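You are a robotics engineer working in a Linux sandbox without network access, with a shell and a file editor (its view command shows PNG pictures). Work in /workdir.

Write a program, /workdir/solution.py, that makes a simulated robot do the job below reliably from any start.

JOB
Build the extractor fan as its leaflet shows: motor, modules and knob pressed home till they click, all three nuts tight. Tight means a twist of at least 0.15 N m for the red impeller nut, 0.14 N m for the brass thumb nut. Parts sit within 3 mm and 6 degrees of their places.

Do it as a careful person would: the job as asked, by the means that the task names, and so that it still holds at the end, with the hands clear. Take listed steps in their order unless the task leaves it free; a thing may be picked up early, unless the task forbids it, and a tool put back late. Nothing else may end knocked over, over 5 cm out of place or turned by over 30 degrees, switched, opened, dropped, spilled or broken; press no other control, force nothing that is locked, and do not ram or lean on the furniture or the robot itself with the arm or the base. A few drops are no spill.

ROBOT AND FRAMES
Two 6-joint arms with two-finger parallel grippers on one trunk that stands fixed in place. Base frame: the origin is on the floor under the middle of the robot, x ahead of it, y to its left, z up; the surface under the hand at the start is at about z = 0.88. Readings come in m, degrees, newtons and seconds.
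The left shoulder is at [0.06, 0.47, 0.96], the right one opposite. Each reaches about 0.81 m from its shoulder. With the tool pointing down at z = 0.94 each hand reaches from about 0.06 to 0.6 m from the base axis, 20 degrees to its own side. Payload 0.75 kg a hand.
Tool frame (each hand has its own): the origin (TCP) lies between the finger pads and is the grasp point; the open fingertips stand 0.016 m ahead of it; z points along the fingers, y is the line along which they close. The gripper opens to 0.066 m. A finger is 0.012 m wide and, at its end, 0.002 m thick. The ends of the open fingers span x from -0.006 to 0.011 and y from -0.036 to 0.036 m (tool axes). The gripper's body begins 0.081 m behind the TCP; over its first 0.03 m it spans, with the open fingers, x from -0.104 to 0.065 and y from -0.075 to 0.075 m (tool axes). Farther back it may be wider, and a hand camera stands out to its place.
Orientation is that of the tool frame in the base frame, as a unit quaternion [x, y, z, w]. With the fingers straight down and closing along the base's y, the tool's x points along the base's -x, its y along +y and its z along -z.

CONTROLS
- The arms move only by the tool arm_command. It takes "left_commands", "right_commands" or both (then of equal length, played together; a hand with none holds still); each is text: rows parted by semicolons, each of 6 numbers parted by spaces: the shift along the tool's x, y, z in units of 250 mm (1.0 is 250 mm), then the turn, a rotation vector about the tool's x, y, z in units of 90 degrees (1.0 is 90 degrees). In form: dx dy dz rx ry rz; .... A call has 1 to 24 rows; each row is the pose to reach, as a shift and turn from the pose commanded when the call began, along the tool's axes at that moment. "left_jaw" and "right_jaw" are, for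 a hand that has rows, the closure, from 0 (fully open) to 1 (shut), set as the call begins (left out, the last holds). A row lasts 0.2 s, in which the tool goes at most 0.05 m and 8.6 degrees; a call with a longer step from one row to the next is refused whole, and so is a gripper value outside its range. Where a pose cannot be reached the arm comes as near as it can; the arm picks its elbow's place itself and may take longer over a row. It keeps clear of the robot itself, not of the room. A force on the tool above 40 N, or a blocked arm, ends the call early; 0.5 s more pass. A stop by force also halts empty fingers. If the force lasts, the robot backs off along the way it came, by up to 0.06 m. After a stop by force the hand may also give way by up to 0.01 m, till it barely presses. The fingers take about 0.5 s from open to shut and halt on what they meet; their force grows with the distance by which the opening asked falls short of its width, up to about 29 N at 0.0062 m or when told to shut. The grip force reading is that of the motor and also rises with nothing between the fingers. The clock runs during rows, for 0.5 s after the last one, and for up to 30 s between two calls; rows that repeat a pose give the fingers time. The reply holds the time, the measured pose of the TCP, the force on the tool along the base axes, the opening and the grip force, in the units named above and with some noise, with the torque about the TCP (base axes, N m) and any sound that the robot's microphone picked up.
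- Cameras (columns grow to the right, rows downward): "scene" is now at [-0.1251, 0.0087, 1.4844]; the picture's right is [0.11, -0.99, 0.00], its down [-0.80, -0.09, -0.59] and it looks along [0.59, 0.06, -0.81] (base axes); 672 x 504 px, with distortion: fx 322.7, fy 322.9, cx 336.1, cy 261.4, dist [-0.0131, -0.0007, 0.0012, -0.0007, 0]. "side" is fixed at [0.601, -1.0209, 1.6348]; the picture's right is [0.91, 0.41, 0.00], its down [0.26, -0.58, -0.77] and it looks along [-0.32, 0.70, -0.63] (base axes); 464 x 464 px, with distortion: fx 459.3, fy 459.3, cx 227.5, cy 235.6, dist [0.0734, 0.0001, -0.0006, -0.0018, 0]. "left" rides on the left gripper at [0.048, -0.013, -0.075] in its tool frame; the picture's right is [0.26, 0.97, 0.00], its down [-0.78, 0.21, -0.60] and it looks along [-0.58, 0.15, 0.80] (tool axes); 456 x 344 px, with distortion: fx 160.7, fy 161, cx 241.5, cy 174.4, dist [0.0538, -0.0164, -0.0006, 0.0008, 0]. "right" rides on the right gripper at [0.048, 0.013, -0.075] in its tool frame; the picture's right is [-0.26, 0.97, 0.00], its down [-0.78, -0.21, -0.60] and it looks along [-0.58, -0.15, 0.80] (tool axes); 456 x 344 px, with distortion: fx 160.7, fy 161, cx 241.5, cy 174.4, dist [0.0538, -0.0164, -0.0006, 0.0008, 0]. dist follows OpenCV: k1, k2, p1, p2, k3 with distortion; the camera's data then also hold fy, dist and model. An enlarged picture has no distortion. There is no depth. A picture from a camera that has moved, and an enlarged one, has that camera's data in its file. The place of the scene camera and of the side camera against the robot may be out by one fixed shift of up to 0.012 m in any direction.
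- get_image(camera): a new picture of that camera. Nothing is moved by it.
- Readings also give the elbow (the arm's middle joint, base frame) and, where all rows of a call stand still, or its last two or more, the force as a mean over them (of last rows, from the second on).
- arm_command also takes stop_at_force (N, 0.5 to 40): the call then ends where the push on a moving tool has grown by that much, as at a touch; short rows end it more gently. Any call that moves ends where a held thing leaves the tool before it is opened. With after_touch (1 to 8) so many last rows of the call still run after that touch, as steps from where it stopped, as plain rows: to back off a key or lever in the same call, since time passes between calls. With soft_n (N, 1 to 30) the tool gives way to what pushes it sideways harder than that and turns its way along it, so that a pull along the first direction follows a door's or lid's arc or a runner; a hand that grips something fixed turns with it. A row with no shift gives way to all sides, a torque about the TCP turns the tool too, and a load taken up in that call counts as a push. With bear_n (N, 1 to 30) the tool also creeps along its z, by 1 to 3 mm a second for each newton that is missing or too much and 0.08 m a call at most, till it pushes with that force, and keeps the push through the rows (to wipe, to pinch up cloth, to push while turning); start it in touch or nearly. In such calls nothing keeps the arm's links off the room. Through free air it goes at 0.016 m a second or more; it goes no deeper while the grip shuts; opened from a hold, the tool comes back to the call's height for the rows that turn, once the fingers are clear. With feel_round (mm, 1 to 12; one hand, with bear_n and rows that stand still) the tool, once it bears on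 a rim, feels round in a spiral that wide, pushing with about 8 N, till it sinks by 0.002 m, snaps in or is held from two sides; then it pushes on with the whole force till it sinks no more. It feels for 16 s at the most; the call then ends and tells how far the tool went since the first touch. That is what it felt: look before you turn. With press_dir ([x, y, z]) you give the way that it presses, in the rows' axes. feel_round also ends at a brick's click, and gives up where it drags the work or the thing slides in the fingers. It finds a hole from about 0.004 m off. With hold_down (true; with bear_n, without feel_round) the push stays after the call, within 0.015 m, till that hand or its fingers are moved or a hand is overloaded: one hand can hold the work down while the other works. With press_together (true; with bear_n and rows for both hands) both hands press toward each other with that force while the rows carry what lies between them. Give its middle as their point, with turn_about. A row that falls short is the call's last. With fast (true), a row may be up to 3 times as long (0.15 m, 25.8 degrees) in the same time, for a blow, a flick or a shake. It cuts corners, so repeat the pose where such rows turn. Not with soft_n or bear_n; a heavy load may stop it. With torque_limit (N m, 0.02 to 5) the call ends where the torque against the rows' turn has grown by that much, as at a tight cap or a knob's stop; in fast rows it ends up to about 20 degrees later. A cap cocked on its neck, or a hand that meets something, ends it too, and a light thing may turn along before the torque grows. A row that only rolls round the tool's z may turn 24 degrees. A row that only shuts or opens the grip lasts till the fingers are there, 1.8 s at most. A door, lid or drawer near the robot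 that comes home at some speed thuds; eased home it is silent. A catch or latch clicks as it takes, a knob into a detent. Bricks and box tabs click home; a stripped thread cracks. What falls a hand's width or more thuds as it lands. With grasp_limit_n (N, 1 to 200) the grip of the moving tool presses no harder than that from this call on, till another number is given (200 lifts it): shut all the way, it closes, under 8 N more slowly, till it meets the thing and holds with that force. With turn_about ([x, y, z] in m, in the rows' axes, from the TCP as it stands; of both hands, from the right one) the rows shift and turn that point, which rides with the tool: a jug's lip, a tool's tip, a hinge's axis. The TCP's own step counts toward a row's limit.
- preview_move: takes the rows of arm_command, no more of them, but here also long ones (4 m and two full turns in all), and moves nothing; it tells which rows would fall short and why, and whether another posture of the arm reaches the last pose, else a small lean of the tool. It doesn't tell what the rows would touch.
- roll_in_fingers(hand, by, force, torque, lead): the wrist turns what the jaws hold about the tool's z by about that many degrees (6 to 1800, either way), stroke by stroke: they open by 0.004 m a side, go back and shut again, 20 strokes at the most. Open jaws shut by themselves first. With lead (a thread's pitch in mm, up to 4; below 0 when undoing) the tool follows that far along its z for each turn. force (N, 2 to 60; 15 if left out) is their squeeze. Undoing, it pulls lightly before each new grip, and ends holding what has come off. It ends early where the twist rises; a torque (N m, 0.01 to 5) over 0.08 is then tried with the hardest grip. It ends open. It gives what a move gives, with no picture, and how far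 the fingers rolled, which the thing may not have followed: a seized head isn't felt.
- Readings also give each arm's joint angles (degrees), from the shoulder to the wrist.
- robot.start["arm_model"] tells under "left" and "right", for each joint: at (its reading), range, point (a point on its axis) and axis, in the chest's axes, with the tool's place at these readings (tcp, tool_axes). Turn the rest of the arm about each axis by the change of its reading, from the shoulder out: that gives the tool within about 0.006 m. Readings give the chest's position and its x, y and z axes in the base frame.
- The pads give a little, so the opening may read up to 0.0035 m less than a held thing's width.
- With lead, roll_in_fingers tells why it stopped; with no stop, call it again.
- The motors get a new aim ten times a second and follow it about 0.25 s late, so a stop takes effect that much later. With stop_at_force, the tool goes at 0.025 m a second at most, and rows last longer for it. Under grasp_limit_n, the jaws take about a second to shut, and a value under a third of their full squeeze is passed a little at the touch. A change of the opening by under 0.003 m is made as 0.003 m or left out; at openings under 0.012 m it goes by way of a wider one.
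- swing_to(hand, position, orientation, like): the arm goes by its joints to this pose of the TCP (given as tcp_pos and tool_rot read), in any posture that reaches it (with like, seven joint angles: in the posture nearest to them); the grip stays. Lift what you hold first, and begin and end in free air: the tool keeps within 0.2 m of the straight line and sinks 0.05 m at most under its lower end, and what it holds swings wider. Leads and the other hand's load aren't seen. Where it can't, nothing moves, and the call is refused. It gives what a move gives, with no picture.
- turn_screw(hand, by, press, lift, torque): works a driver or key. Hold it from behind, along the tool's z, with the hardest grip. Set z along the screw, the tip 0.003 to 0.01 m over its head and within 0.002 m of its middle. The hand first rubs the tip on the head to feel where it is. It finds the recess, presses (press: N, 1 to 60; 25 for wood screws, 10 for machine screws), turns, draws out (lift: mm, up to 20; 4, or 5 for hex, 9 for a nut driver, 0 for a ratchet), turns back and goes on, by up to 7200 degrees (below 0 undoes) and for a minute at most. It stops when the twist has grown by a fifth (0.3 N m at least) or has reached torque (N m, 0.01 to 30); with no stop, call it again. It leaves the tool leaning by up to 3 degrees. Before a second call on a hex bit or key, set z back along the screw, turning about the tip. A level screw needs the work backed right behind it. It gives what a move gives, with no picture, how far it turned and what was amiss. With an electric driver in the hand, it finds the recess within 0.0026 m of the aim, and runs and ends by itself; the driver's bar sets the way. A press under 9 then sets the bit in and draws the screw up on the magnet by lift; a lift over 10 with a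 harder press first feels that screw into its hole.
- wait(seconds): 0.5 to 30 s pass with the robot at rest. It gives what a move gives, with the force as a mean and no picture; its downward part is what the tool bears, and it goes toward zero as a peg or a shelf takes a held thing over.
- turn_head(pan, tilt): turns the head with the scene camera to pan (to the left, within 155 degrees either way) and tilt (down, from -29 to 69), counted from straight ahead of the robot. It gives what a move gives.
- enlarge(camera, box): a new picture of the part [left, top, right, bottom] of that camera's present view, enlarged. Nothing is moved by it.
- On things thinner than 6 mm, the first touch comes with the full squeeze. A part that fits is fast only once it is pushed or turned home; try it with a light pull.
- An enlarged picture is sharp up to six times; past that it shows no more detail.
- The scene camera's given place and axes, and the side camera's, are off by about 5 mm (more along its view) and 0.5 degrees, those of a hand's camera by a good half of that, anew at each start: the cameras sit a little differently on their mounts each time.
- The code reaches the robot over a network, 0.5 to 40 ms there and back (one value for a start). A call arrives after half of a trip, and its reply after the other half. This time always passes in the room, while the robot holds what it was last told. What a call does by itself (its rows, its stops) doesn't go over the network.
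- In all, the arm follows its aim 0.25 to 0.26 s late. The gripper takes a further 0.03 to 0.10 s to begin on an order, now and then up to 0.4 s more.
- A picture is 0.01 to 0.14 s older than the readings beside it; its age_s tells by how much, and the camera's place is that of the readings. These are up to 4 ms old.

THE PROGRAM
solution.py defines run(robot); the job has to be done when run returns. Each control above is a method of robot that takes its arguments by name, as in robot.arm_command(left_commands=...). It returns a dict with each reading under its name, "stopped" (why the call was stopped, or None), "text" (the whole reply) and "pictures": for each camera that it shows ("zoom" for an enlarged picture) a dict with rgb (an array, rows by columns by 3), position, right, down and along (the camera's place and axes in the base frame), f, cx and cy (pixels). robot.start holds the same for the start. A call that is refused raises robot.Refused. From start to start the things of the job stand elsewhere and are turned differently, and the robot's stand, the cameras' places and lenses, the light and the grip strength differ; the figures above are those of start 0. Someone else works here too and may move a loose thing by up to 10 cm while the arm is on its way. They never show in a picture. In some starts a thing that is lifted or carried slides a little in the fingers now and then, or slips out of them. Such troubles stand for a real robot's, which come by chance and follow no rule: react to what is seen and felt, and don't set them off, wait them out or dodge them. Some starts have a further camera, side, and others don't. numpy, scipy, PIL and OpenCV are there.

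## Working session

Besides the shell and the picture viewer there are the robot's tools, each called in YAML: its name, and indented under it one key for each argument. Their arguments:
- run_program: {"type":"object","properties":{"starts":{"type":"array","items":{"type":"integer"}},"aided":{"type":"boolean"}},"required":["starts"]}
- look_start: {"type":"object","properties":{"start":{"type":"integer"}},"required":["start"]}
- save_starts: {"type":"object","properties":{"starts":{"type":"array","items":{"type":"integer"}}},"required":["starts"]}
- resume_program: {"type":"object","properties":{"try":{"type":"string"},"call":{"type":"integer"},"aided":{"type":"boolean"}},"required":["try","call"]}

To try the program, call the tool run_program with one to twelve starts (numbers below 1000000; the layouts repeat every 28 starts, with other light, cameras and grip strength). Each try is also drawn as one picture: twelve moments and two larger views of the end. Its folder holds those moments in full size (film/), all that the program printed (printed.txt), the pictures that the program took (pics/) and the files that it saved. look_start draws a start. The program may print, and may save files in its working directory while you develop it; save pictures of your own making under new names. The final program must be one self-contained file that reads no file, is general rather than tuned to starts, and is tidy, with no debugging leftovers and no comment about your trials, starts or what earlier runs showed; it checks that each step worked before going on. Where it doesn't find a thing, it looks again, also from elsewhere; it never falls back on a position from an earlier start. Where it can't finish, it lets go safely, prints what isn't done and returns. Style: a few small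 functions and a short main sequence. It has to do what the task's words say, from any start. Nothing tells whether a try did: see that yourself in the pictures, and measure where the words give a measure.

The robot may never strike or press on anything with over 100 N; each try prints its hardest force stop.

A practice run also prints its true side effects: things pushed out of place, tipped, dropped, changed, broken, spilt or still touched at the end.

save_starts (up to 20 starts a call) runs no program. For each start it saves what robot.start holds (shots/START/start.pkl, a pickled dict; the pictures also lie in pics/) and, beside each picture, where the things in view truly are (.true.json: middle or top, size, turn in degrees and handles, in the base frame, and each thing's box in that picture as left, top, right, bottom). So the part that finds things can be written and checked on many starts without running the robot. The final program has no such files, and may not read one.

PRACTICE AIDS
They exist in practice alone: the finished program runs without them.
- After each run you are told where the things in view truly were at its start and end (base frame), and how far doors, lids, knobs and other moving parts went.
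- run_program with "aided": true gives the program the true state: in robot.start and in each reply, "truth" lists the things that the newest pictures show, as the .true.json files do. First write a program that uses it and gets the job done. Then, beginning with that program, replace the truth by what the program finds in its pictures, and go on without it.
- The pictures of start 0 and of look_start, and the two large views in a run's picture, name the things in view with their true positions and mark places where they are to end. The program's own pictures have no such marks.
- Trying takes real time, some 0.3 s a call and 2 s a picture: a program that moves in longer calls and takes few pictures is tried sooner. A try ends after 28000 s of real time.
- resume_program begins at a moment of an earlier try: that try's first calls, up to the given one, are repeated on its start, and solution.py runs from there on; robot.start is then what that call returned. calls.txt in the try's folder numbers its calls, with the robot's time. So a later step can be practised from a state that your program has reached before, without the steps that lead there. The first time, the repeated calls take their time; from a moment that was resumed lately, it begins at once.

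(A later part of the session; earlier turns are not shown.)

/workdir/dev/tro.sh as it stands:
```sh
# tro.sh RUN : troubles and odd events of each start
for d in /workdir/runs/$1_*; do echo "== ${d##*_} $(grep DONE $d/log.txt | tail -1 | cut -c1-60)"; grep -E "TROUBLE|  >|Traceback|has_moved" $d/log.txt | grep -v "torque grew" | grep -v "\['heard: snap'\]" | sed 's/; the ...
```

run_program:
  starts: [101,104,84,85,87,89,90,91,97,94]

```text
start 101: the program ran to its end; ended at 1295 s after 910 calls; force stops 0; side effects: none; picture: runs/054_start101/film.png
truly, at the start (base frame, m): fan housing middle [0.482, 0.07, 0.934], turned -90.0 degrees; grey duct ring middle [0.527, -0.105, 0.913], turned -90.0 degrees; black impeller middle [0.534, -0.234, 0.903], turned -90.0 degrees; fan cover middle [0.541, 0.389, 0.922], turned -98.0 degrees; fan motor middle [0.425, -0.091, 0.911], turned 0.0 degrees; red impeller nut middle [0.45, -0.194, 0.897], turned -77.0 degrees; blue timer module middle [0.537, 0.205, 0.931], turned -90.0 degrees; green humidity module middle [0.381, -0.002, 0.898], turned 87.0 degrees; yellow capacitor middle [0.383, 0.269, 0.899], turned 55.0 degrees; brass thumb nut middle [0.385, -0.31, 0.895], turned 86.0 degrees; brass thumb nut middle [0.433, -0.3, 0.895], turned -77.0 degrees; blue timer knob middle [0.456, -0.252, 0.896], turned -70.0 degrees; fan parts board middle [0.482, 0.06, 0.884], turned -90.0 degrees; tooth mug middle [0.644, 0.215, 0.928], turned 0.0 degrees; toothbrush middle [0.621, 0.015, 0.888], turned -92.0 degrees; toothbrush middle [0.654, 0.025, 0.888], turned -88.0 degrees
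truly, at the end (base frame, m): fan housing middle [0.462, -0.125, 0.934], turned -12.0 degrees; grey duct ring middle [0.435, -0.119, 0.917], turned -10.0 degrees; black impeller middle [0.435, -0.118, 0.931], turned -66.0 degrees; fan cover middle [0.284, 0.58, 0.033], turned -170.0 degrees; fan motor middle [0.435, -0.119, 0.924], turned -111.0 degrees; red impeller nut middle [0.435, -0.119, 0.953], turned -153.0 degrees; blue timer module middle [0.519, -0.139, 0.936], turned 167.0 degrees; green humidity module middle [0.516, -0.096, 0.915], turned -12.0 degrees; yellow capacitor middle [0.509, -0.179, 0.914], turned 100.0 degrees; brass thumb nut middle [0.385, -0.31, 0.895], turned 86.0 degrees; brass thumb nut middle [0.433, -0.3, 0.895], turned -77.0 degrees; blue timer knob middle [0.456, -0.252, 0.896], turned -70.0 degrees; fan leaflet middle [0.471, -0.553, 1.013], turned -90.0 degrees
truly, parts that move: ultraviolet steriliser start button slides from 0 (shut) to 3 (open) mm: -0 at the start, -0 to -0 on the way, -0 at the end; counter top left drawer slides from 0 (shut) to 391 (open) mm: 0 at the start, 0 to 0 on the way, 0 at the end; ultrasonic cleaner start button slides from 0 (shut) to 3 (open) mm: -0 at the start, -0 to -0 on the way, -0 at the end; washing machine start button slides from 0 (shut) to 3 (open) mm: -0 at the start, -0 to -0 on the way, -0 at the end; electric toothbrush button slides from 0 (shut) to 3 (open) mm: -0 at the start, -0 to -0 on the way, -0 at the end; sensor soap dispenser power button slides from 0 (shut) to 3 (open) mm: -0 at the start, -0 to -0 on the way, -0 at the end
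the cover is not to be seen
Not done: cover, brass nut, brass nut, knob

start 104: the program ran to its end; ended at 1419 s after 1048 calls; force stops 0; side effects: none; picture: runs/054_start104/film.png
truly, at the start (base frame, m): fan housing middle [0.482, 0.02, 0.934], turned -90.0 degrees; grey duct ring middle [0.527, -0.155, 0.913], turned -90.0 degrees; black impeller middle [0.506, -0.324, 0.903], turned 161.0 degrees; fan cover middle [0.5, 0.325, 0.922], turned -156.0 degrees; fan motor middle [0.42, -0.125, 0.92], turned -90.0 degrees; red impeller nut middle [0.737, -0.195, 0.888], turned 29.0 degrees; blue timer module middle [0.537, 0.155, 0.931], turned -90.0 degrees; green humidity module middle [0.356, -0.018, 0.892], turned -90.0 degrees; yellow capacitor middle [0.392, 0.088, 0.899], turned 2.0 degrees; brass thumb nut middle [0.361, -0.413, 0.886], turned -176.0 degrees; brass thumb nut middle [0.361, -0.159, 0.886], turned 108.0 degrees; fan parts board middle [0.482, 0.01, 0.884], turned -90.0 degrees; toothbrush middle [0.621, -0.035, 0.888], turned -92.0 degrees; tooth mug middle [0.644, 0.165, 0.928], turned 0.0 degrees; toothbrush middle [0.654, -0.025, 0.888], turned -88.0 degrees
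truly, at the end (base frame, m): fan housing middle [0.441, -0.067, 0.934], turned -94.0 degrees; grey duct ring middle [0.442, -0.04, 0.917], turned -31.0 degrees; black impeller middle [0.443, -0.04, 0.931], turned -58.0 degrees; fan cover middle [0.442, -0.068, 0.948], turned -94.0 degrees; fan motor middle [0.443, -0.04, 0.924], turned -61.0 degrees; red impeller nut middle [0.443, -0.04, 0.953], turned 70.0 degrees; blue timer module middle [0.435, -0.127, 0.935], turned -94.0 degrees; green humidity module middle [0.478, -0.117, 0.915], turned -94.0 degrees; yellow capacitor middle [0.394, -0.122, 0.914], turned -110.0 degrees; brass thumb nut middle [0.486, -0.145, 0.974], turned 99.0 degrees; brass thumb nut middle [0.397, 0.011, 0.974], turned 61.0 degrees; blue timer knob middle [0.434, -0.127, 0.977], turned -103.0 degrees; fan leaflet middle [0.484, -0.605, 1.013], turned -90.0 degrees
truly, parts that move: ultraviolet steriliser start button slides from 0 (shut) to 3 (open) mm: -0 at the start, -0 to -0 on the way, -0 at the end; counter top left drawer slides from 0 (shut) to 391 (open) mm: 0 at the start, 0 to 0 on the way, 0 at the end; ultrasonic cleaner start button slides from 0 (shut) to 3 (open) mm: -0 at the start, -0 to -0 on the way, -0 at the end; ultrasonic cleaner lid turns from 0 (shut) to 98 (open) degrees: -0 at the start, -0 to -0 on the way, -0 at the end; washing machine start button slides from 0 (shut) to 3 (open) mm: -0 at the start, -0 to -0 on the way, -0 at the end
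The fan is built.

start 84: the program ran to its end; ended at 1126 s after 899 calls; force stops 0; side effects: xf nut0 is still touched; picture: runs/054_start84/film.png
truly, at the start (base frame, m): fan housing middle [0.332, 0.02, 0.934], turned -90.0 degrees; grey duct ring middle [0.377, -0.155, 0.913], turned -90.0 degrees; black impeller middle [0.384, -0.284, 0.903], turned -90.0 degrees; fan cover middle [0.388, 0.356, 0.922], turned -144.0 degrees; fan motor middle [0.27, -0.125, 0.92], turned -90.0 degrees; red impeller nut middle [0.227, -0.271, 0.897], turned 6.0 degrees; blue timer module middle [0.387, 0.155, 0.931], turned -90.0 degrees; green humidity module middle [0.223, 0.236, 0.898], turned 152.0 degrees; yellow capacitor middle [0.425, 0.004, 0.899], turned 10.0 degrees; brass thumb nut middle [0.268, -0.197, 0.895], turned -107.0 degrees; brass thumb nut middle [0.224, -0.036, 0.895], turned 62.0 degrees; blue timer knob middle [0.303, -0.245, 0.896], turned -35.0 degrees; fan parts board middle [0.332, 0.01, 0.884], turned -90.0 degrees; tooth mug middle [0.494, 0.165, 0.928], turned 0.0 degrees; toothbrush middle [0.471, -0.035, 0.888], turned -92.0 degrees; toothbrush middle [0.504, -0.025, 0.888], turned -88.0 degrees
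truly, at the end (base frame, m): fan housing middle [0.327, -0.061, 0.934], turned -50.0 degrees; grey duct ring middle [0.31, -0.04, 0.917], turned 12.0 degrees; black impeller middle [0.31, -0.039, 0.931], turned -114.0 degrees; fan cover middle [0.326, -0.06, 0.948], turned -50.0 degrees; fan motor middle [0.31, -0.04, 0.924], turned -22.0 degrees; red impeller nut middle [0.31, -0.04, 0.953], turned 14.0 degrees; blue timer module middle [0.364, -0.108, 0.936], turned 130.0 degrees; green humidity module middle [0.388, -0.071, 0.915], turned -50.0 degrees; yellow capacitor middle [0.332, -0.133, 0.914], turned -154.0 degrees; brass thumb nut middle [0.133, -0.015, 0.839], turned -98.0 degrees; brass thumb nut middle [0.414, -0.086, 0.974], turned 134.0 degrees; blue timer knob middle [0.303, -0.245, 0.896], turned -35.0 degrees; fan leaflet middle [0.334, -0.605, 1.013], turned -90.0 degrees; spectacles middle [0.479, -0.345, 0.901], turned -90.0 degrees
truly, parts that move: electric toothbrush button slides from 0 (shut) to 3 (open) mm: -0 at the start, -0 to -0 on the way, -0 at the end; ultraviolet steriliser start button slides from 0 (shut) to 3 (open) mm: -0 at the start, -0 to -0 on the way, -0 at the end; ultrasonic cleaner start button slides from 0 (shut) to 3 (open) mm: -0 at the start, -0 to -0 on the way, -0 at the end; counter top left drawer slides from 0 (shut) to 391 (open) mm: 0 at the start, 0 to 0 on the way, 0 at the end; sensor soap dispenser power button slides from 0 (shut) to 3 (open) mm: -0 at the start, -0 to -0 on the way, -0 at the end; washing machine start button slides from 0 (shut) to 3 (open) mm: -0 at the start, -0 to -0 on the way, -0 at the end; ultrasonic cleaner lid turns from 0 (shut) to 98 (open) degrees: -0 at the start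, -0 to -0 on the way, -0 at the end
the brass nut is not to be seen
Not done: brass nut, knob

start 85: the program ran to its end; ended at 1218 s after 927 calls; force stops 0; side effects: none; picture: runs/054_start85/film.png
truly, at the start (base frame, m): fan housing middle [0.332, -0.18, 0.934], turned -90.0 degrees; grey duct ring middle [0.377, -0.355, 0.913], turned -90.0 degrees; black impeller middle [0.384, -0.484, 0.903], turned -90.0 degrees; fan cover middle [0.37, 0.177, 0.922], turned 58.0 degrees; fan motor middle [0.266, -0.443, 0.911], turned 88.0 degrees; red impeller nut middle [0.215, -0.378, 0.893], turned 164.0 degrees; blue timer module middle [0.387, -0.045, 0.931], turned -90.0 degrees; green humidity module middle [0.438, -0.098, 0.898], turned -161.0 degrees; yellow capacitor middle [0.423, -0.202, 0.899], turned -13.0 degrees; brass thumb nut middle [0.315, -0.469, 0.895], turned 93.0 degrees; brass thumb nut middle [0.412, -0.558, 0.895], turned 132.0 degrees; blue timer knob middle [0.265, -0.384, 0.896], turned 40.0 degrees; dental retainer middle [0.489, -0.4, 0.885], turned 0.0 degrees; ultraviolet steriliser start button middle [0.553, -0.32, 0.912], slid to -0.0 (shut 0.0, open 0.003); toothbrush middle [0.471, -0.235, 0.888], turned -92.0 degrees; tooth mug middle [0.494, -0.035, 0.928], turned 0.0 degrees
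truly, at the end (base frame, m): fan housing middle [0.334, -0.177, 0.934], turned -92.0 degrees; grey duct ring middle [0.335, -0.149, 0.917], turned -30.0 degrees; black impeller middle [0.336, -0.149, 0.931], turned -51.0 degrees; fan cover middle [0.334, -0.177, 0.948], turned -93.0 degrees; fan motor middle [0.336, -0.15, 0.924], turned 177.0 degrees; red impeller nut middle [0.336, -0.15, 0.953], turned 152.0 degrees; blue timer module middle [0.33, -0.237, 0.935], turned -92.0 degrees; green humidity module middle [0.373, -0.226, 0.915], turned 88.0 degrees; yellow capacitor middle [0.289, -0.233, 0.914], turned 161.0 degrees; brass thumb nut middle [0.287, -0.1, 0.974], turned 151.0 degrees; brass thumb nut middle [0.381, -0.254, 0.974], turned 110.0 degrees; blue timer knob middle [0.33, -0.236, 0.977], turned 59.0 degrees; fan parts board middle [0.332, -0.19, 0.884], turned -90.0 degrees; face cloth middle [0.454, 0.368, 0.853], its own corners [[0.365, 0.255, 0.853], [0.561, 0.277, 0.854], [0.54, 0.474, 0.853], [0.344, 0.452, 0.853]], 100% lying open; dental retainer middle [0.489, -0.4, 0.885], turned 0.0 degrees; washing machine programme dial middle [0.284, 0.505, 0.762], turned to -0.0 degrees (shut 0.0, open 240.0)
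truly, parts that move: ultraviolet steriliser start button slides from 0 (shut) to 3 (open) mm: -0 at the start, -0 to -0 on the way, -0 at the end; washing machine programme dial turns from 0 (shut) to 240 (open) degrees: -0 at the start, -0 to -0 on the way, -0 at the end; electric toothbrush button slides from 0 (shut) to 3 (open) mm: -0 at the start, -0 to -0 on the way, -0 at the end; ultrasonic cleaner start button slides from 0 (shut) to 3 (open) mm: -0 at the start, -0 to -0 on the way, -0 at the end; sensor soap dispenser power button slides from 0 (shut) to 3 (open) mm: -0 at the start, -0 to -0 on the way, -0 at the end; washing machine start button slides from 0 (shut) to 3 (open) mm: -0 at the start, -0 to -0 on the way, -0 at the end; counter top left drawer slides from 0 (shut) to 391 (open) mm: 0 at the start, 0 to 0 on the way, 0 at the end; ultrasonic cleaner lid turns from 0 (shut) to 98 (open) degrees: -0 at the start, -0 to -0 on the way, -0 at the end
The fan is built.

start 87: the program ran to its end; ended at 1301 s after 991 calls; force stops 0; side effects: none; picture: runs/054_start87/film.png
truly, at the start (base frame, m): fan housing middle [0.382, -0.03, 0.934], turned -90.0 degrees; grey duct ring middle [0.371, -0.202, 0.913], turned 113.0 degrees; black impeller middle [0.434, -0.334, 0.903], turned -90.0 degrees; fan cover middle [0.418, 0.337, 0.919], turned 150.0 degrees; fan motor middle [0.291, -0.397, 0.911], turned 64.0 degrees; red impeller nut middle [0.398, -0.41, 0.897], turned -148.0 degrees; blue timer module middle [0.437, 0.105, 0.931], turned -90.0 degrees; green humidity module middle [0.478, 0.108, 0.898], turned 63.0 degrees; yellow capacitor middle [0.29, 0.151, 0.899], turned 36.0 degrees; brass thumb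 nut middle [0.365, -0.333, 0.895], turned 166.0 degrees; brass thumb nut middle [0.523, -0.284, 0.886], turned -136.0 degrees; blue timer knob middle [0.263, -0.259, 0.887], turned 51.0 degrees; fan parts board middle [0.382, -0.04, 0.884], turned -90.0 degrees; toothbrush middle [0.521, -0.085, 0.888], turned -92.0 degrees; tooth mug middle [0.544, 0.115, 0.928], turned 0.0 degrees; toothbrush middle [0.554, -0.075, 0.888], turned -88.0 degrees
truly, at the end (base frame, m): fan housing middle [0.333, -0.105, 0.934], turned -93.0 degrees; grey duct ring middle [0.334, -0.078, 0.917], turned -175.0 degrees; black impeller middle [0.334, -0.077, 0.931], turned -88.0 degrees; fan cover middle [0.334, -0.105, 0.948], turned -93.0 degrees; fan motor middle [0.334, -0.078, 0.924], turned -173.0 degrees; red impeller nut middle [0.334, -0.078, 0.953], turned -100.0 degrees; blue timer module middle [0.328, -0.165, 0.936], turned -93.0 degrees; green humidity module middle [0.37, -0.154, 0.915], turned -92.0 degrees; yellow capacitor middle [0.287, -0.161, 0.914], turned 177.0 degrees; brass thumb nut middle [0.379, -0.182, 0.974], turned 173.0 degrees; brass thumb nut middle [0.287, -0.027, 0.974], turned -139.0 degrees; blue timer knob middle [0.328, -0.165, 0.977], turned 86.0 degrees; fan leaflet middle [0.384, -0.655, 1.013], turned -90.0 degrees
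truly, parts that move: ultraviolet steriliser start button slides from 0 (shut) to 3 (open) mm: -0 at the start, -0 to -0 on the way, -0 at the end; ultrasonic cleaner start button slides from 0 (shut) to 3 (open) mm: -0 at the start, -0 to -0 on the way, -0 at the end; counter top left drawer slides from 0 (shut) to 391 (open) mm: 0 at the start, 0 to 0 on the way, 0 at the end; sensor soap dispenser power button slides from 0 (shut) to 3 (open) mm: -0 at the start, -0 to -0 on the way, -0 at the end
The fan is built.

start 89: the program ran to its end; ended at 1161 s after 889 calls; force stops 0; side effects: none; picture: runs/054_start89/film.png
truly, at the start (base frame, m): fan housing middle [0.332, 0.02, 0.934], turned -90.0 degrees; grey duct ring middle [0.377, -0.155, 0.913], turned -90.0 degrees; black impeller middle [0.384, -0.284, 0.903], turned -90.0 degrees; fan cover middle [0.342, 0.351, 0.922], turned 31.0 degrees; fan motor middle [0.255, -0.277, 0.911], turned -84.0 degrees; red impeller nut middle [0.269, -0.118, 0.897], turned -54.0 degrees; blue timer module middle [0.387, 0.155, 0.931], turned -90.0 degrees; green humidity module middle [0.464, 0.106, 0.894], turned -65.0 degrees; yellow capacitor middle [0.243, -0.006, 0.899], turned 99.0 degrees; brass thumb nut middle [0.229, -0.211, 0.895], turned -125.0 degrees; brass thumb nut middle [0.457, -0.246, 0.886], turned -9.0 degrees; blue timer knob middle [0.226, -0.337, 0.896], turned 170.0 degrees; fan parts board middle [0.332, 0.01, 0.884], turned -90.0 degrees; tooth mug middle [0.494, 0.165, 0.928], turned 0.0 degrees; sensor soap dispenser power button middle [0.609, 0.315, 1.054], slid to -0.0 (shut 0.0, open 0.003); toothbrush middle [0.471, -0.035, 0.888], turned -92.0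 degrees
truly, at the end (base frame, m): fan housing middle [0.345, -0.035, 0.934], turned -89.0 degrees; grey duct ring middle [0.344, -0.008, 0.917], turned -29.0 degrees; black impeller middle [0.343, -0.008, 0.931], turned -7.0 degrees; fan cover middle [0.345, -0.036, 0.948], turned -89.0 degrees; fan motor middle [0.344, -0.008, 0.924], turned -172.0 degrees; red impeller nut middle [0.344, -0.008, 0.953], turned -121.0 degrees; blue timer module middle [0.343, -0.095, 0.936], turned -90.0 degrees; green humidity module middle [0.385, -0.081, 0.915], turned 91.0 degrees; yellow capacitor middle [0.303, -0.094, 0.914], turned -28.0 degrees; brass thumb nut middle [0.396, -0.109, 0.974], turned -143.0 degrees; brass thumb nut middle [0.294, 0.039, 0.974], turned 34.0 degrees; blue timer knob middle [0.342, -0.094, 0.977], turned 146.0 degrees; fan leaflet middle [0.328, -0.605, 1.013], turned -88.0 degrees; spectacles middle [0.479, -0.345, 0.901], turned -90.0 degrees
truly, parts that move: sensor soap dispenser power button slides from 0 (shut) to 3 (open) mm: -0 at the start, -0 to -0 on the way, -0 at the end; ultraviolet steriliser start button slides from 0 (shut) to 3 (open) mm: -0 at the start, -0 to -0 on the way, -0 at the end; ultrasonic cleaner start button slides from 0 (shut) to 3 (open) mm: -0 at the start, -0 to -0 on the way, -0 at the end; counter top left drawer slides from 0 (shut) to 391 (open) mm: 0 at the start, 0 to 0 on the way, 0 at the end; washing machine start button slides from 0 (shut) to 3 (open) mm: -0 at the start, -0 to -0 on the way, -0 at the end
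The fan is built.

start 90: the program ran to its end; ended at 1124 s after 790 calls; force stops 0; side effects: none; picture: runs/054_start90/film.png
truly, at the start (base frame, m): fan housing middle [0.432, -0.03, 0.934], turned -90.0 degrees; grey duct ring middle [0.477, -0.205, 0.913], turned -90.0 degrees; black impeller middle [0.484, -0.334, 0.903], turned -90.0 degrees; fan cover middle [0.444, 0.297, 0.922], turned -110.0 degrees; fan motor middle [0.318, -0.177, 0.911], turned 131.0 degrees; red impeller nut middle [0.373, -0.255, 0.897], turned 24.0 degrees; blue timer module middle [0.487, 0.105, 0.931], turned -90.0 degrees; green humidity module middle [0.438, 0.129, 0.898], turned 57.0 degrees; yellow capacitor middle [0.532, 0.068, 0.899], turned 11.0 degrees; brass thumb nut middle [0.393, -0.325, 0.895], turned 99.0 degrees; brass thumb nut middle [0.328, -0.087, 0.895], turned 162.0 degrees; blue timer knob middle [0.312, -0.313, 0.887], turned -21.0 degrees; fan parts board middle [0.432, -0.04, 0.884], turned -90.0 degrees; toothbrush middle [0.571, -0.085, 0.888], turned -92.0 degrees; tooth mug middle [0.594, 0.115, 0.928], turned 0.0 degrees; toothbrush middle [0.604, -0.075, 0.888], turned -88.0 degrees
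truly, at the end (base frame, m): fan housing middle [0.447, -0.149, 0.934], turned -34.0 degrees; grey duct ring middle [0.424, -0.133, 0.917], turned 29.0 degrees; black impeller middle [0.425, -0.133, 0.931], turned -48.0 degrees; fan cover middle [0.407, -0.048, 0.948], turned -3.0 degrees; fan motor middle [0.425, -0.134, 0.924], turned 156.0 degrees; red impeller nut middle [0.425, -0.134, 0.953], turned 22.0 degrees; blue timer module middle [0.496, -0.184, 0.936], turned -34.0 degrees; green humidity module middle [0.509, -0.143, 0.915], turned -34.0 degrees; yellow capacitor middle [0.471, -0.218, 0.914], turned -170.0 degrees; brass thumb nut middle [0.393, -0.325, 0.895], turned 99.0 degrees; brass thumb nut middle [0.328, -0.087, 0.895], turned 162.0 degrees; blue timer knob middle [0.312, -0.313, 0.887], turned -21.0 degrees; fan leaflet middle [0.417, -0.67, 1.013], turned -90.0 degrees
truly, parts that move: electric toothbrush button slides from 0 (shut) to 3 (open) mm: -0 at the start, -0 to -0 on the way, -0 at the end; ultraviolet steriliser start button slides from 0 (shut) to 3 (open) mm: -0 at the start, -0 to -0 on the way, -0 at the end; ultrasonic cleaner start button slides from 0 (shut) to 3 (open) mm: -0 at the start, -0 to -0 on the way, -0 at the end; counter top left drawer slides from 0 (shut) to 391 (open) mm: 0 at the start, 0 to 0 on the way, 0 at the end; sensor soap dispenser power button slides from 0 (shut) to 3 (open) mm: -0 at the start, -0 to -0 on the way, -0 at the end; washing machine start button slides from 0 (shut) to 3 (open) mm: -0 at the start, -0 to -0 on the way, -0 at the end
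the cover is not to be seen
Not done: cover, brass nut, brass nut, knob

start 91: the program ran to its end; ended at 1180 s after 896 calls; force stops 0; side effects: none; picture: runs/054_start91/film.png
truly, at the start (base frame, m): fan housing middle [0.348, 0.015, 0.934], turned -10.0 degrees; grey duct ring middle [0.377, -0.155, 0.913], turned -90.0 degrees; black impeller middle [0.384, -0.284, 0.903], turned -90.0 degrees; fan cover middle [0.361, 0.293, 0.922], turned 99.0 degrees; fan motor middle [0.228, 0.203, 0.911], turned 176.0 degrees; red impeller nut middle [0.288, -0.156, 0.897], turned 167.0 degrees; blue timer module middle [0.387, 0.155, 0.931], turned -90.0 degrees; green humidity module middle [0.25, 0.266, 0.898], turned 128.0 degrees; yellow capacitor middle [0.49, 0.1, 0.89], turned -168.0 degrees; brass thumb nut middle [0.302, -0.253, 0.895], turned -18.0 degrees; brass thumb nut middle [0.214, -0.312, 0.891], turned 110.0 degrees; blue timer knob middle [0.472, -0.165, 0.887], turned -34.0 degrees; fan parts board middle [0.332, 0.01, 0.884], turned -90.0 degrees; toothbrush middle [0.471, -0.035, 0.888], turned -92.0 degrees; tooth mug middle [0.494, 0.165, 0.928], turned 0.0 degrees; toothbrush middle [0.504, -0.025, 0.888], turned -88.0 degrees
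truly, at the end (base frame, m): fan housing middle [0.318, -0.119, 0.934], turned -32.0 degrees; grey duct ring middle [0.295, -0.104, 0.917], turned -3.0 degrees; black impeller middle [0.296, -0.103, 0.931], turned -119.0 degrees; fan cover middle [0.318, -0.12, 0.948], turned -32.0 degrees; fan motor middle [0.295, -0.105, 0.924], turned -100.0 degrees; red impeller nut middle [0.295, -0.105, 0.953], turned 89.0 degrees; blue timer module middle [0.367, -0.154, 0.936], turned -32.0 degrees; green humidity module middle [0.379, -0.11, 0.915], turned 148.0 degrees; yellow capacitor middle [0.344, -0.186, 0.914], turned 91.0 degrees; brass thumb nut middle [0.408, -0.117, 0.974], turned -51.0 degrees; brass thumb nut middle [0.228, -0.122, 0.974], turned 162.0 degrees; blue timer knob middle [0.367, -0.154, 0.977], turned -33.0 degrees; fan leaflet middle [0.316, -0.632, 1.013], turned -91.0 degrees; spectacles middle [0.479, -0.345, 0.901], turned -90.0 degrees; ultrasonic cleaner start button middle [0.536, -0.39, 0.927], slid to -0.0 (shut 0.0, open 0.003)
truly, parts that move: ultraviolet steriliser start button slides from 0 (shut) to 3 (open) mm: -0 at the start, -0 to -0 on the way, -0 at the end; ultrasonic cleaner start button slides from 0 (shut) to 3 (open) mm: -0 at the start, -0 to -0 on the way, -0 at the end; counter top left drawer slides from 0 (shut) to 391 (open) mm: 0 at the start, 0 to 0 on the way, 0 at the end; sensor soap dispenser power button slides from 0 (shut) to 3 (open) mm: -0 at the start, -0 to -0 on the way, -0 at the end; washing machine programme dial turns from 0 (shut) to 240 (open) degrees: -0 at the start, -0 to -0 on the way, -0 at the end; electric toothbrush button slides from 0 (shut) to 3 (open) mm: -0 at the start, -0 to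 -0 on the way, -0 at the end
The fan is built.

start 97: the program ran to its end; ended at 1112 s after 819 calls; force stops 0; side effects: none; picture: runs/054_start97/film.png
truly, at the start (base frame, m): fan housing middle [0.332, 0.02, 0.934], turned -90.0 degrees; grey duct ring middle [0.39, -0.139, 0.913], turned -2.0 degrees; black impeller middle [0.384, -0.284, 0.903], turned -90.0 degrees; fan cover middle [0.374, 0.336, 0.922], turned 37.0 degrees; fan motor middle [0.235, -0.147, 0.911], turned -66.0 degrees; red impeller nut middle [0.275, -0.235, 0.897], turned -139.0 degrees; blue timer module middle [0.387, 0.155, 0.931], turned -90.0 degrees; green humidity module middle [0.235, 0.012, 0.898], turned 8.0 degrees; yellow capacitor middle [0.258, 0.19, 0.899], turned 54.0 degrees; brass thumb nut middle [0.228, -0.2, 0.895], turned -25.0 degrees; brass thumb nut middle [0.215, -0.254, 0.892], turned 37.0 degrees; blue timer knob middle [0.309, -0.316, 0.896], turned -128.0 degrees; fan parts board middle [0.332, 0.01, 0.884], turned -90.0 degrees; tooth mug middle [0.494, 0.165, 0.928], turned 0.0 degrees; toothbrush middle [0.471, -0.035, 0.888], turned -92.0 degrees; toothbrush middle [0.504, -0.025, 0.888], turned -88.0 degrees
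truly, at the end (base frame, m): fan housing middle [0.341, -0.08, 0.934], turned -90.0 degrees; grey duct ring middle [0.341, -0.052, 0.917], turned 60.0 degrees; black impeller middle [0.34, -0.052, 0.931], turned -14.0 degrees; fan cover middle [0.341, -0.079, 0.948], turned -90.0 degrees; fan motor middle [0.341, -0.053, 0.924], turned -169.0 degrees; red impeller nut middle [0.341, -0.053, 0.953], turned -151.0 degrees; blue timer module middle [0.339, -0.139, 0.935], turned 90.0 degrees; green humidity module middle [0.381, -0.127, 0.915], turned -90.0 degrees; yellow capacitor middle [0.298, -0.138, 0.914], turned 135.0 degrees; brass thumb nut middle [0.391, -0.155, 0.974], turned -41.0 degrees; brass thumb nut middle [0.291, -0.005, 0.974], turned 47.0 degrees; blue timer knob middle [0.339, -0.139, 0.976], turned -122.0 degrees; fan leaflet middle [0.322, -0.618, 1.013], turned -92.0 degrees; spectacles middle [0.479, -0.345, 0.901], turned -90.0 degrees; washing machine start button middle [0.288, 0.45, 0.748], slid to -0.0 (shut 0.0, open 0.003)
truly, parts that move: ultraviolet steriliser start button slides from 0 (shut) to 3 (open) mm: -0 at the start, -0 to -0 on the way, -0 at the end; washing machine start button slides from 0 (shut) to 3 (open) mm: -0 at the start, -0 to -0 on the way, -0 at the end; ultrasonic cleaner start button slides from 0 (shut) to 3 (open) mm: -0 at the start, -0 to -0 on the way, -0 at the end; counter top left drawer slides from 0 (shut) to 391 (open) mm: 0 at the start, 0 to 0 on the way, 0 at the end; sensor soap dispenser power button slides from 0 (shut) to 3 (open) mm: -0 at the start, -0 to -0 on the way, -0 at the end
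The fan is built.

start 94: the program ran to its end; ended at 1212 s after 929 calls; force stops 0; side effects: none; picture: runs/054_start94/film.png
truly, at the start (base frame, m): fan housing middle [0.332, 0.02, 0.934], turned -90.0 degrees; grey duct ring middle [0.377, -0.155, 0.913], turned -90.0 degrees; black impeller middle [0.384, -0.284, 0.903], turned -90.0 degrees; fan cover middle [0.332, 0.29, 0.922], turned -90.0 degrees; fan motor middle [0.224, -0.146, 0.911], turned 178.0 degrees; red impeller nut middle [0.461, -0.194, 0.892], turned -17.0 degrees; blue timer module middle [0.387, 0.155, 0.931], turned -90.0 degrees; green humidity module middle [0.431, -0.028, 0.898], turned 161.0 degrees; yellow capacitor middle [0.427, 0.291, 0.899], turned -78.0 degrees; brass thumb nut middle [0.27, -0.306, 0.895], turned 89.0 degrees; brass thumb nut middle [0.291, -0.182, 0.895], turned 11.0 degrees; blue timer knob middle [0.211, -0.044, 0.887], turned -179.0 degrees; fan parts board middle [0.332, 0.01, 0.884], turned -90.0 degrees; tooth mug middle [0.494, 0.165, 0.928], turned 0.0 degrees; toothbrush middle [0.471, -0.035, 0.888], turned -92.0 degrees; dental retainer middle [0.489, -0.2, 0.885], turned 0.0 degrees
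truly, at the end (base frame, m): fan housing middle [0.343, -0.057, 0.934], turned -54.0 degrees; grey duct ring middle [0.326, -0.036, 0.917], turned 7.0 degrees; black impeller middle [0.325, -0.036, 0.931], turned 33.0 degrees; fan cover middle [0.343, -0.056, 0.948], turned -54.0 degrees; fan motor middle [0.327, -0.035, 0.924], turned -113.0 degrees; red impeller nut middle [0.327, -0.035, 0.953], turned 53.0 degrees; blue timer module middle [0.376, -0.107, 0.936], turned -55.0 degrees; green humidity module middle [0.403, -0.071, 0.915], turned 126.0 degrees; yellow capacitor middle [0.342, -0.129, 0.914], turned -162.0 degrees; brass thumb nut middle [0.427, -0.088, 0.974], turned 160.0 degrees; brass thumb nut middle [0.258, -0.026, 0.974], turned 4.0 degrees; blue timer knob middle [0.376, -0.107, 0.977], turned -114.0 degrees; fan leaflet middle [0.32, -0.608, 1.013], turned -90.0 degrees; spectacles middle [0.479, -0.345, 0.901], turned -90.0 degrees; ultrasonic cleaner start button middle [0.536, -0.39, 0.927], slid to -0.0 (shut 0.0, open 0.003); silver bangle middle [0.494, -0.49, 0.884], turned 0.0 degrees
truly, parts that move: ultraviolet steriliser start button slides from 0 (shut) to 3 (open) mm: -0 at the start, -0 to -0 on the way, -0 at the end; ultrasonic cleaner start button slides from 0 (shut) to 3 (open) mm: -0 at the start, -0 to -0 on the way, -0 at the end; counter top left drawer slides from 0 (shut) to 391 (open) mm: 0 at the start, 0 to 0 on the way, 0 at the end; sensor soap dispenser power button slides from 0 (shut) to 3 (open) mm: -0 at the start, -0 to -0 on the way, -0 at the end; electric toothbrush button slides from 0 (shut) to 3 (open) mm: -0 at the start, -0 to -0 on the way, -0 at the end; washing machine start button slides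 from 0 (shut) to 3 (open) mm: -0 at the start, -0 to -0 on the way, -0 at the end
The fan is built.
```

```bash
cd /workdir && ls && ls runs | tail -30 && bash dev/tro.sh 054 | cut -c1-220 | head -120
```

```text
data
dev
mont.py
pics
runs
shots
solution.py
src
start0
050_start43
050_start45
050_start48
050_start49
050_start50
050_start53
050_start56
050_start58
050_start60
050_start63
051_start71
051_start73
051_start76
051_start77
051_start78
051_start81
051_start86
051_start88
052_start76
053_start76
054_start101
054_start104
054_start84
054_start85
054_start87
054_start89
054_start90
054_start91
054_start94
054_start97
== start101 #669 862 build_on DONE timer module real 1469 cpu 116
#332 394 TROUBLE look_at the red nut is not where it was 0.14
#337 399 has_moved red nut
#705   > ['heard: thud, thud', 'stopped in row 5 (right hand): the held thing left the tool
#705 940 TROUBLE travel the right arm was stopped on its way 0.69
#776 1068 TROUBLE inspect the cover is not to be seen 0.18
#841 1182 TROUBLE inspect the cover is not to be seen 0.18
#907 1288 TROUBLE inspect the cover is not to be seen 0.17
== start104 #1047 1416 build_on DONE knob real 2249 cpu 170
#658 873 TROUBLE look_at the cover is not where it was 0.09
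#663 880 has_moved cover
#812 1095 TROUBLE look_at_housing the housing is not where it was 0.17
== start84 #716 922 build_on DONE brass nut real 1719 cpu 124
#153 137 TROUBLE look_at the impeller is not where it was 0.13
#158 143 has_moved impeller
#756   > ['heard: thud']
#762 982 TROUBLE regrip the brass nut is not on its thread 0.11
#771 995 TROUBLE inspect the brass nut is not to be seen 0.18
#835 1060 TROUBLE inspect the brass nut is not to be seen 0.27
#896 1120 TROUBLE inspect the brass nut is not to be seen 0.26
== start85 #926 1216 build_on DONE knob real 2321 cpu 167
#277   > ['heard: pop']
#605   > ['stopped in row 6 (right hand): the held thing left the tool
#605 762 TROUBLE travel the right arm was stopped on its way 0.81
#626   > ['stopped in row 4 (right hand): the held thing left the tool
#626 784 TROUBLE travel the right arm was stopped on its way 0.65
== start87 #990 1298 build_on DONE knob real 2221 cpu 139
#255 278 TROUBLE look_at the red nut is not where it was 0.12
#260 284 has_moved red nut
== start89 #888 1158 build_on DONE knob real 2146 cpu 138
#384 466 TROUBLE look_at the humidity module lies the other way round 0.64
#809 1069 TROUBLE look_at_housing the housing is not where it was 0.17
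== start90 #551 695 build_on DONE timer module real 1158 cpu 100
#155   > ['stopped in row 2 (right hand): the held thing left the tool
#587   > ['stopped in row 11 (right hand): the held thing left the tool
#587 762 TROUBLE travel the right arm was stopped on its way 0.72
#653 873 TROUBLE inspect the cover is not to be seen 0.17
#720 994 TROUBLE inspect the cover is not to be seen 0.18
#787 1116 TROUBLE inspect the cover is not to be seen 0.17
== start91 #895 1177 build_on DONE knob real 2148 cpu 131
== start94 #928 1209 build_on DONE knob real 2162 cpu 132
#267   > ['heard: pop']
#440 550 TROUBLE look_at the cover is not where it was 0.17
#446 556 has_moved cover
== start97 #818 1109 build_on DONE knob real 2130 cpu 128
#290   > ['heard: pop']
```

```bash
cd /workdir && wc -l src/*.py
```

```text
    77 src/a_geom.py
   154 src/b_shape.py
   255 src/c_parts.py
   220 src/d_view.py
    68 src/e_kin.py
   163 src/f_arm.py
   112 src/g_rig.py
   155 src/h_room.py
   238 src/i_plan.py
   313 src/j_find.py
   259 src/k_hands.py
   114 src/l_nuts.py
   153 src/m_job.py
  2281 total
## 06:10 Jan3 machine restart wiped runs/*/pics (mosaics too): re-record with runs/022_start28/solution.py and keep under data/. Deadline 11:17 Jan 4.
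## Runs 025/026: sliding under load sticks (needs 10mm excess). Tilt 8deg + inset 3.5 + touch + Arm.glide (unloaded, shoulder locked) 7mm + push = 10/16 in. Module shape now bevelled().
## Run 027: impeller: tilt entry 2/4; hard failed pushes with leaned tool pivot the part 2.5deg each (wrist yields) -> light touches, Arm.bear for clicks, guard on wrist pitch.
## Run 028: capacitor end-on (lean +34) hides foot -> bias 2mm; housing fit from wide view only is ~0.8mm off. Plan: penalise lean>12, joint wide+zoom fit, look at contact, many gentle pecks.
## Run 029: with joint fit (vision good to .3mm) gentle pecks still 2/48 => real clearance ~0.1mm; need tilt entry / firm push. Test bed: resume 023_start0 call 370 (upside-down green never clicks), see runs/029_start0/solution.py
## Runs 030/031: snap barrier starts at the mouth (10N -> 3.5mm above home); firm 20N push went in from 1.2mm off; tilt 10/inset 1.5/glide 5 toward the shoulder 4/4. dev/tr.py RUN names a b prints true poses.
## Run 032 (start5 from ck318): capacitor, timer, cover, brass nut 1 all OK first try. Truth foot_top_z: floor 893, wall 915, nut 968 -> model heights +1. Fingers slip round brass nut at ~.15-.32 Nm. cks 032_start5: 362,389,412,539(1 brass),561(fail: nut slipped)
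## Run 033: knob clicks (home 80). Heights fixed (FLOOR 4, WALL 26, hub r19). ALL STEPS WORKED ONCE. Runs 034/035 = new mosaics (starts 28-41), copy to data/.
## Design recovery: survey keeps old T (part.sure flag); look_at -> recognise in hand view if poor; nut on thread -> continue screwing; snaps/pops counters + reseat(); tighten until 3 readings>=.22; near threshold 2.5; check part at home after each mount.
## 08:30 Jan3: mosaics packed in data/mosaicNN.pkl (dev/mosaic.py)
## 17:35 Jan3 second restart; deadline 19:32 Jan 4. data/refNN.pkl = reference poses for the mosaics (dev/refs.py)
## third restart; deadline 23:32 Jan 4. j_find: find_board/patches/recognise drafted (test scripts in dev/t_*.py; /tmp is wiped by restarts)
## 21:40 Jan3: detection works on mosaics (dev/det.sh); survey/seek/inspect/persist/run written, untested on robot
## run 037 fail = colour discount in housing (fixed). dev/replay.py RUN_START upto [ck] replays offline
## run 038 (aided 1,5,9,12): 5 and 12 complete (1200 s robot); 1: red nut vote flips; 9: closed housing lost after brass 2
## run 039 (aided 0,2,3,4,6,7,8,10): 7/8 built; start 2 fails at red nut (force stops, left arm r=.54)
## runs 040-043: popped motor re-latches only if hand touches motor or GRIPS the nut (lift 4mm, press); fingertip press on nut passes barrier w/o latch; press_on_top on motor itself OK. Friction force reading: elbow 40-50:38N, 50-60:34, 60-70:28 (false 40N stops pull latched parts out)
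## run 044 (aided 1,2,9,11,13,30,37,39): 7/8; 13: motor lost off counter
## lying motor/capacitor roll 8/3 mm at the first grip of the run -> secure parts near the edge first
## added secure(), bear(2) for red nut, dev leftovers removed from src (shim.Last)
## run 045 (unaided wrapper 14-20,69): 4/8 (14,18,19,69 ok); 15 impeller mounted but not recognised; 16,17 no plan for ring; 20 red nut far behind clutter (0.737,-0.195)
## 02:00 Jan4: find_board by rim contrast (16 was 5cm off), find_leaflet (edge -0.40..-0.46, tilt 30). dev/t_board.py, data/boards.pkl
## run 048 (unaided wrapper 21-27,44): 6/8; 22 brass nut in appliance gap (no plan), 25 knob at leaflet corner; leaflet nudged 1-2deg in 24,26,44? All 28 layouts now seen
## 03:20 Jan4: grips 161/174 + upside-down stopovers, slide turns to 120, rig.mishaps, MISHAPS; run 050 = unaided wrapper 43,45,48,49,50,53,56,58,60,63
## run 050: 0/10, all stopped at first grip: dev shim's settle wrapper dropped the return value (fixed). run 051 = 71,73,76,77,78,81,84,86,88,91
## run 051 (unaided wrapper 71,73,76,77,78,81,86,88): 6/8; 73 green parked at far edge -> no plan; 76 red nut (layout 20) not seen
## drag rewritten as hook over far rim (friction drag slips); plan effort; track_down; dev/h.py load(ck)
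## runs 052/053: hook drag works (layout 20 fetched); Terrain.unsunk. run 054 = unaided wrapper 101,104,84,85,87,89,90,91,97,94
```

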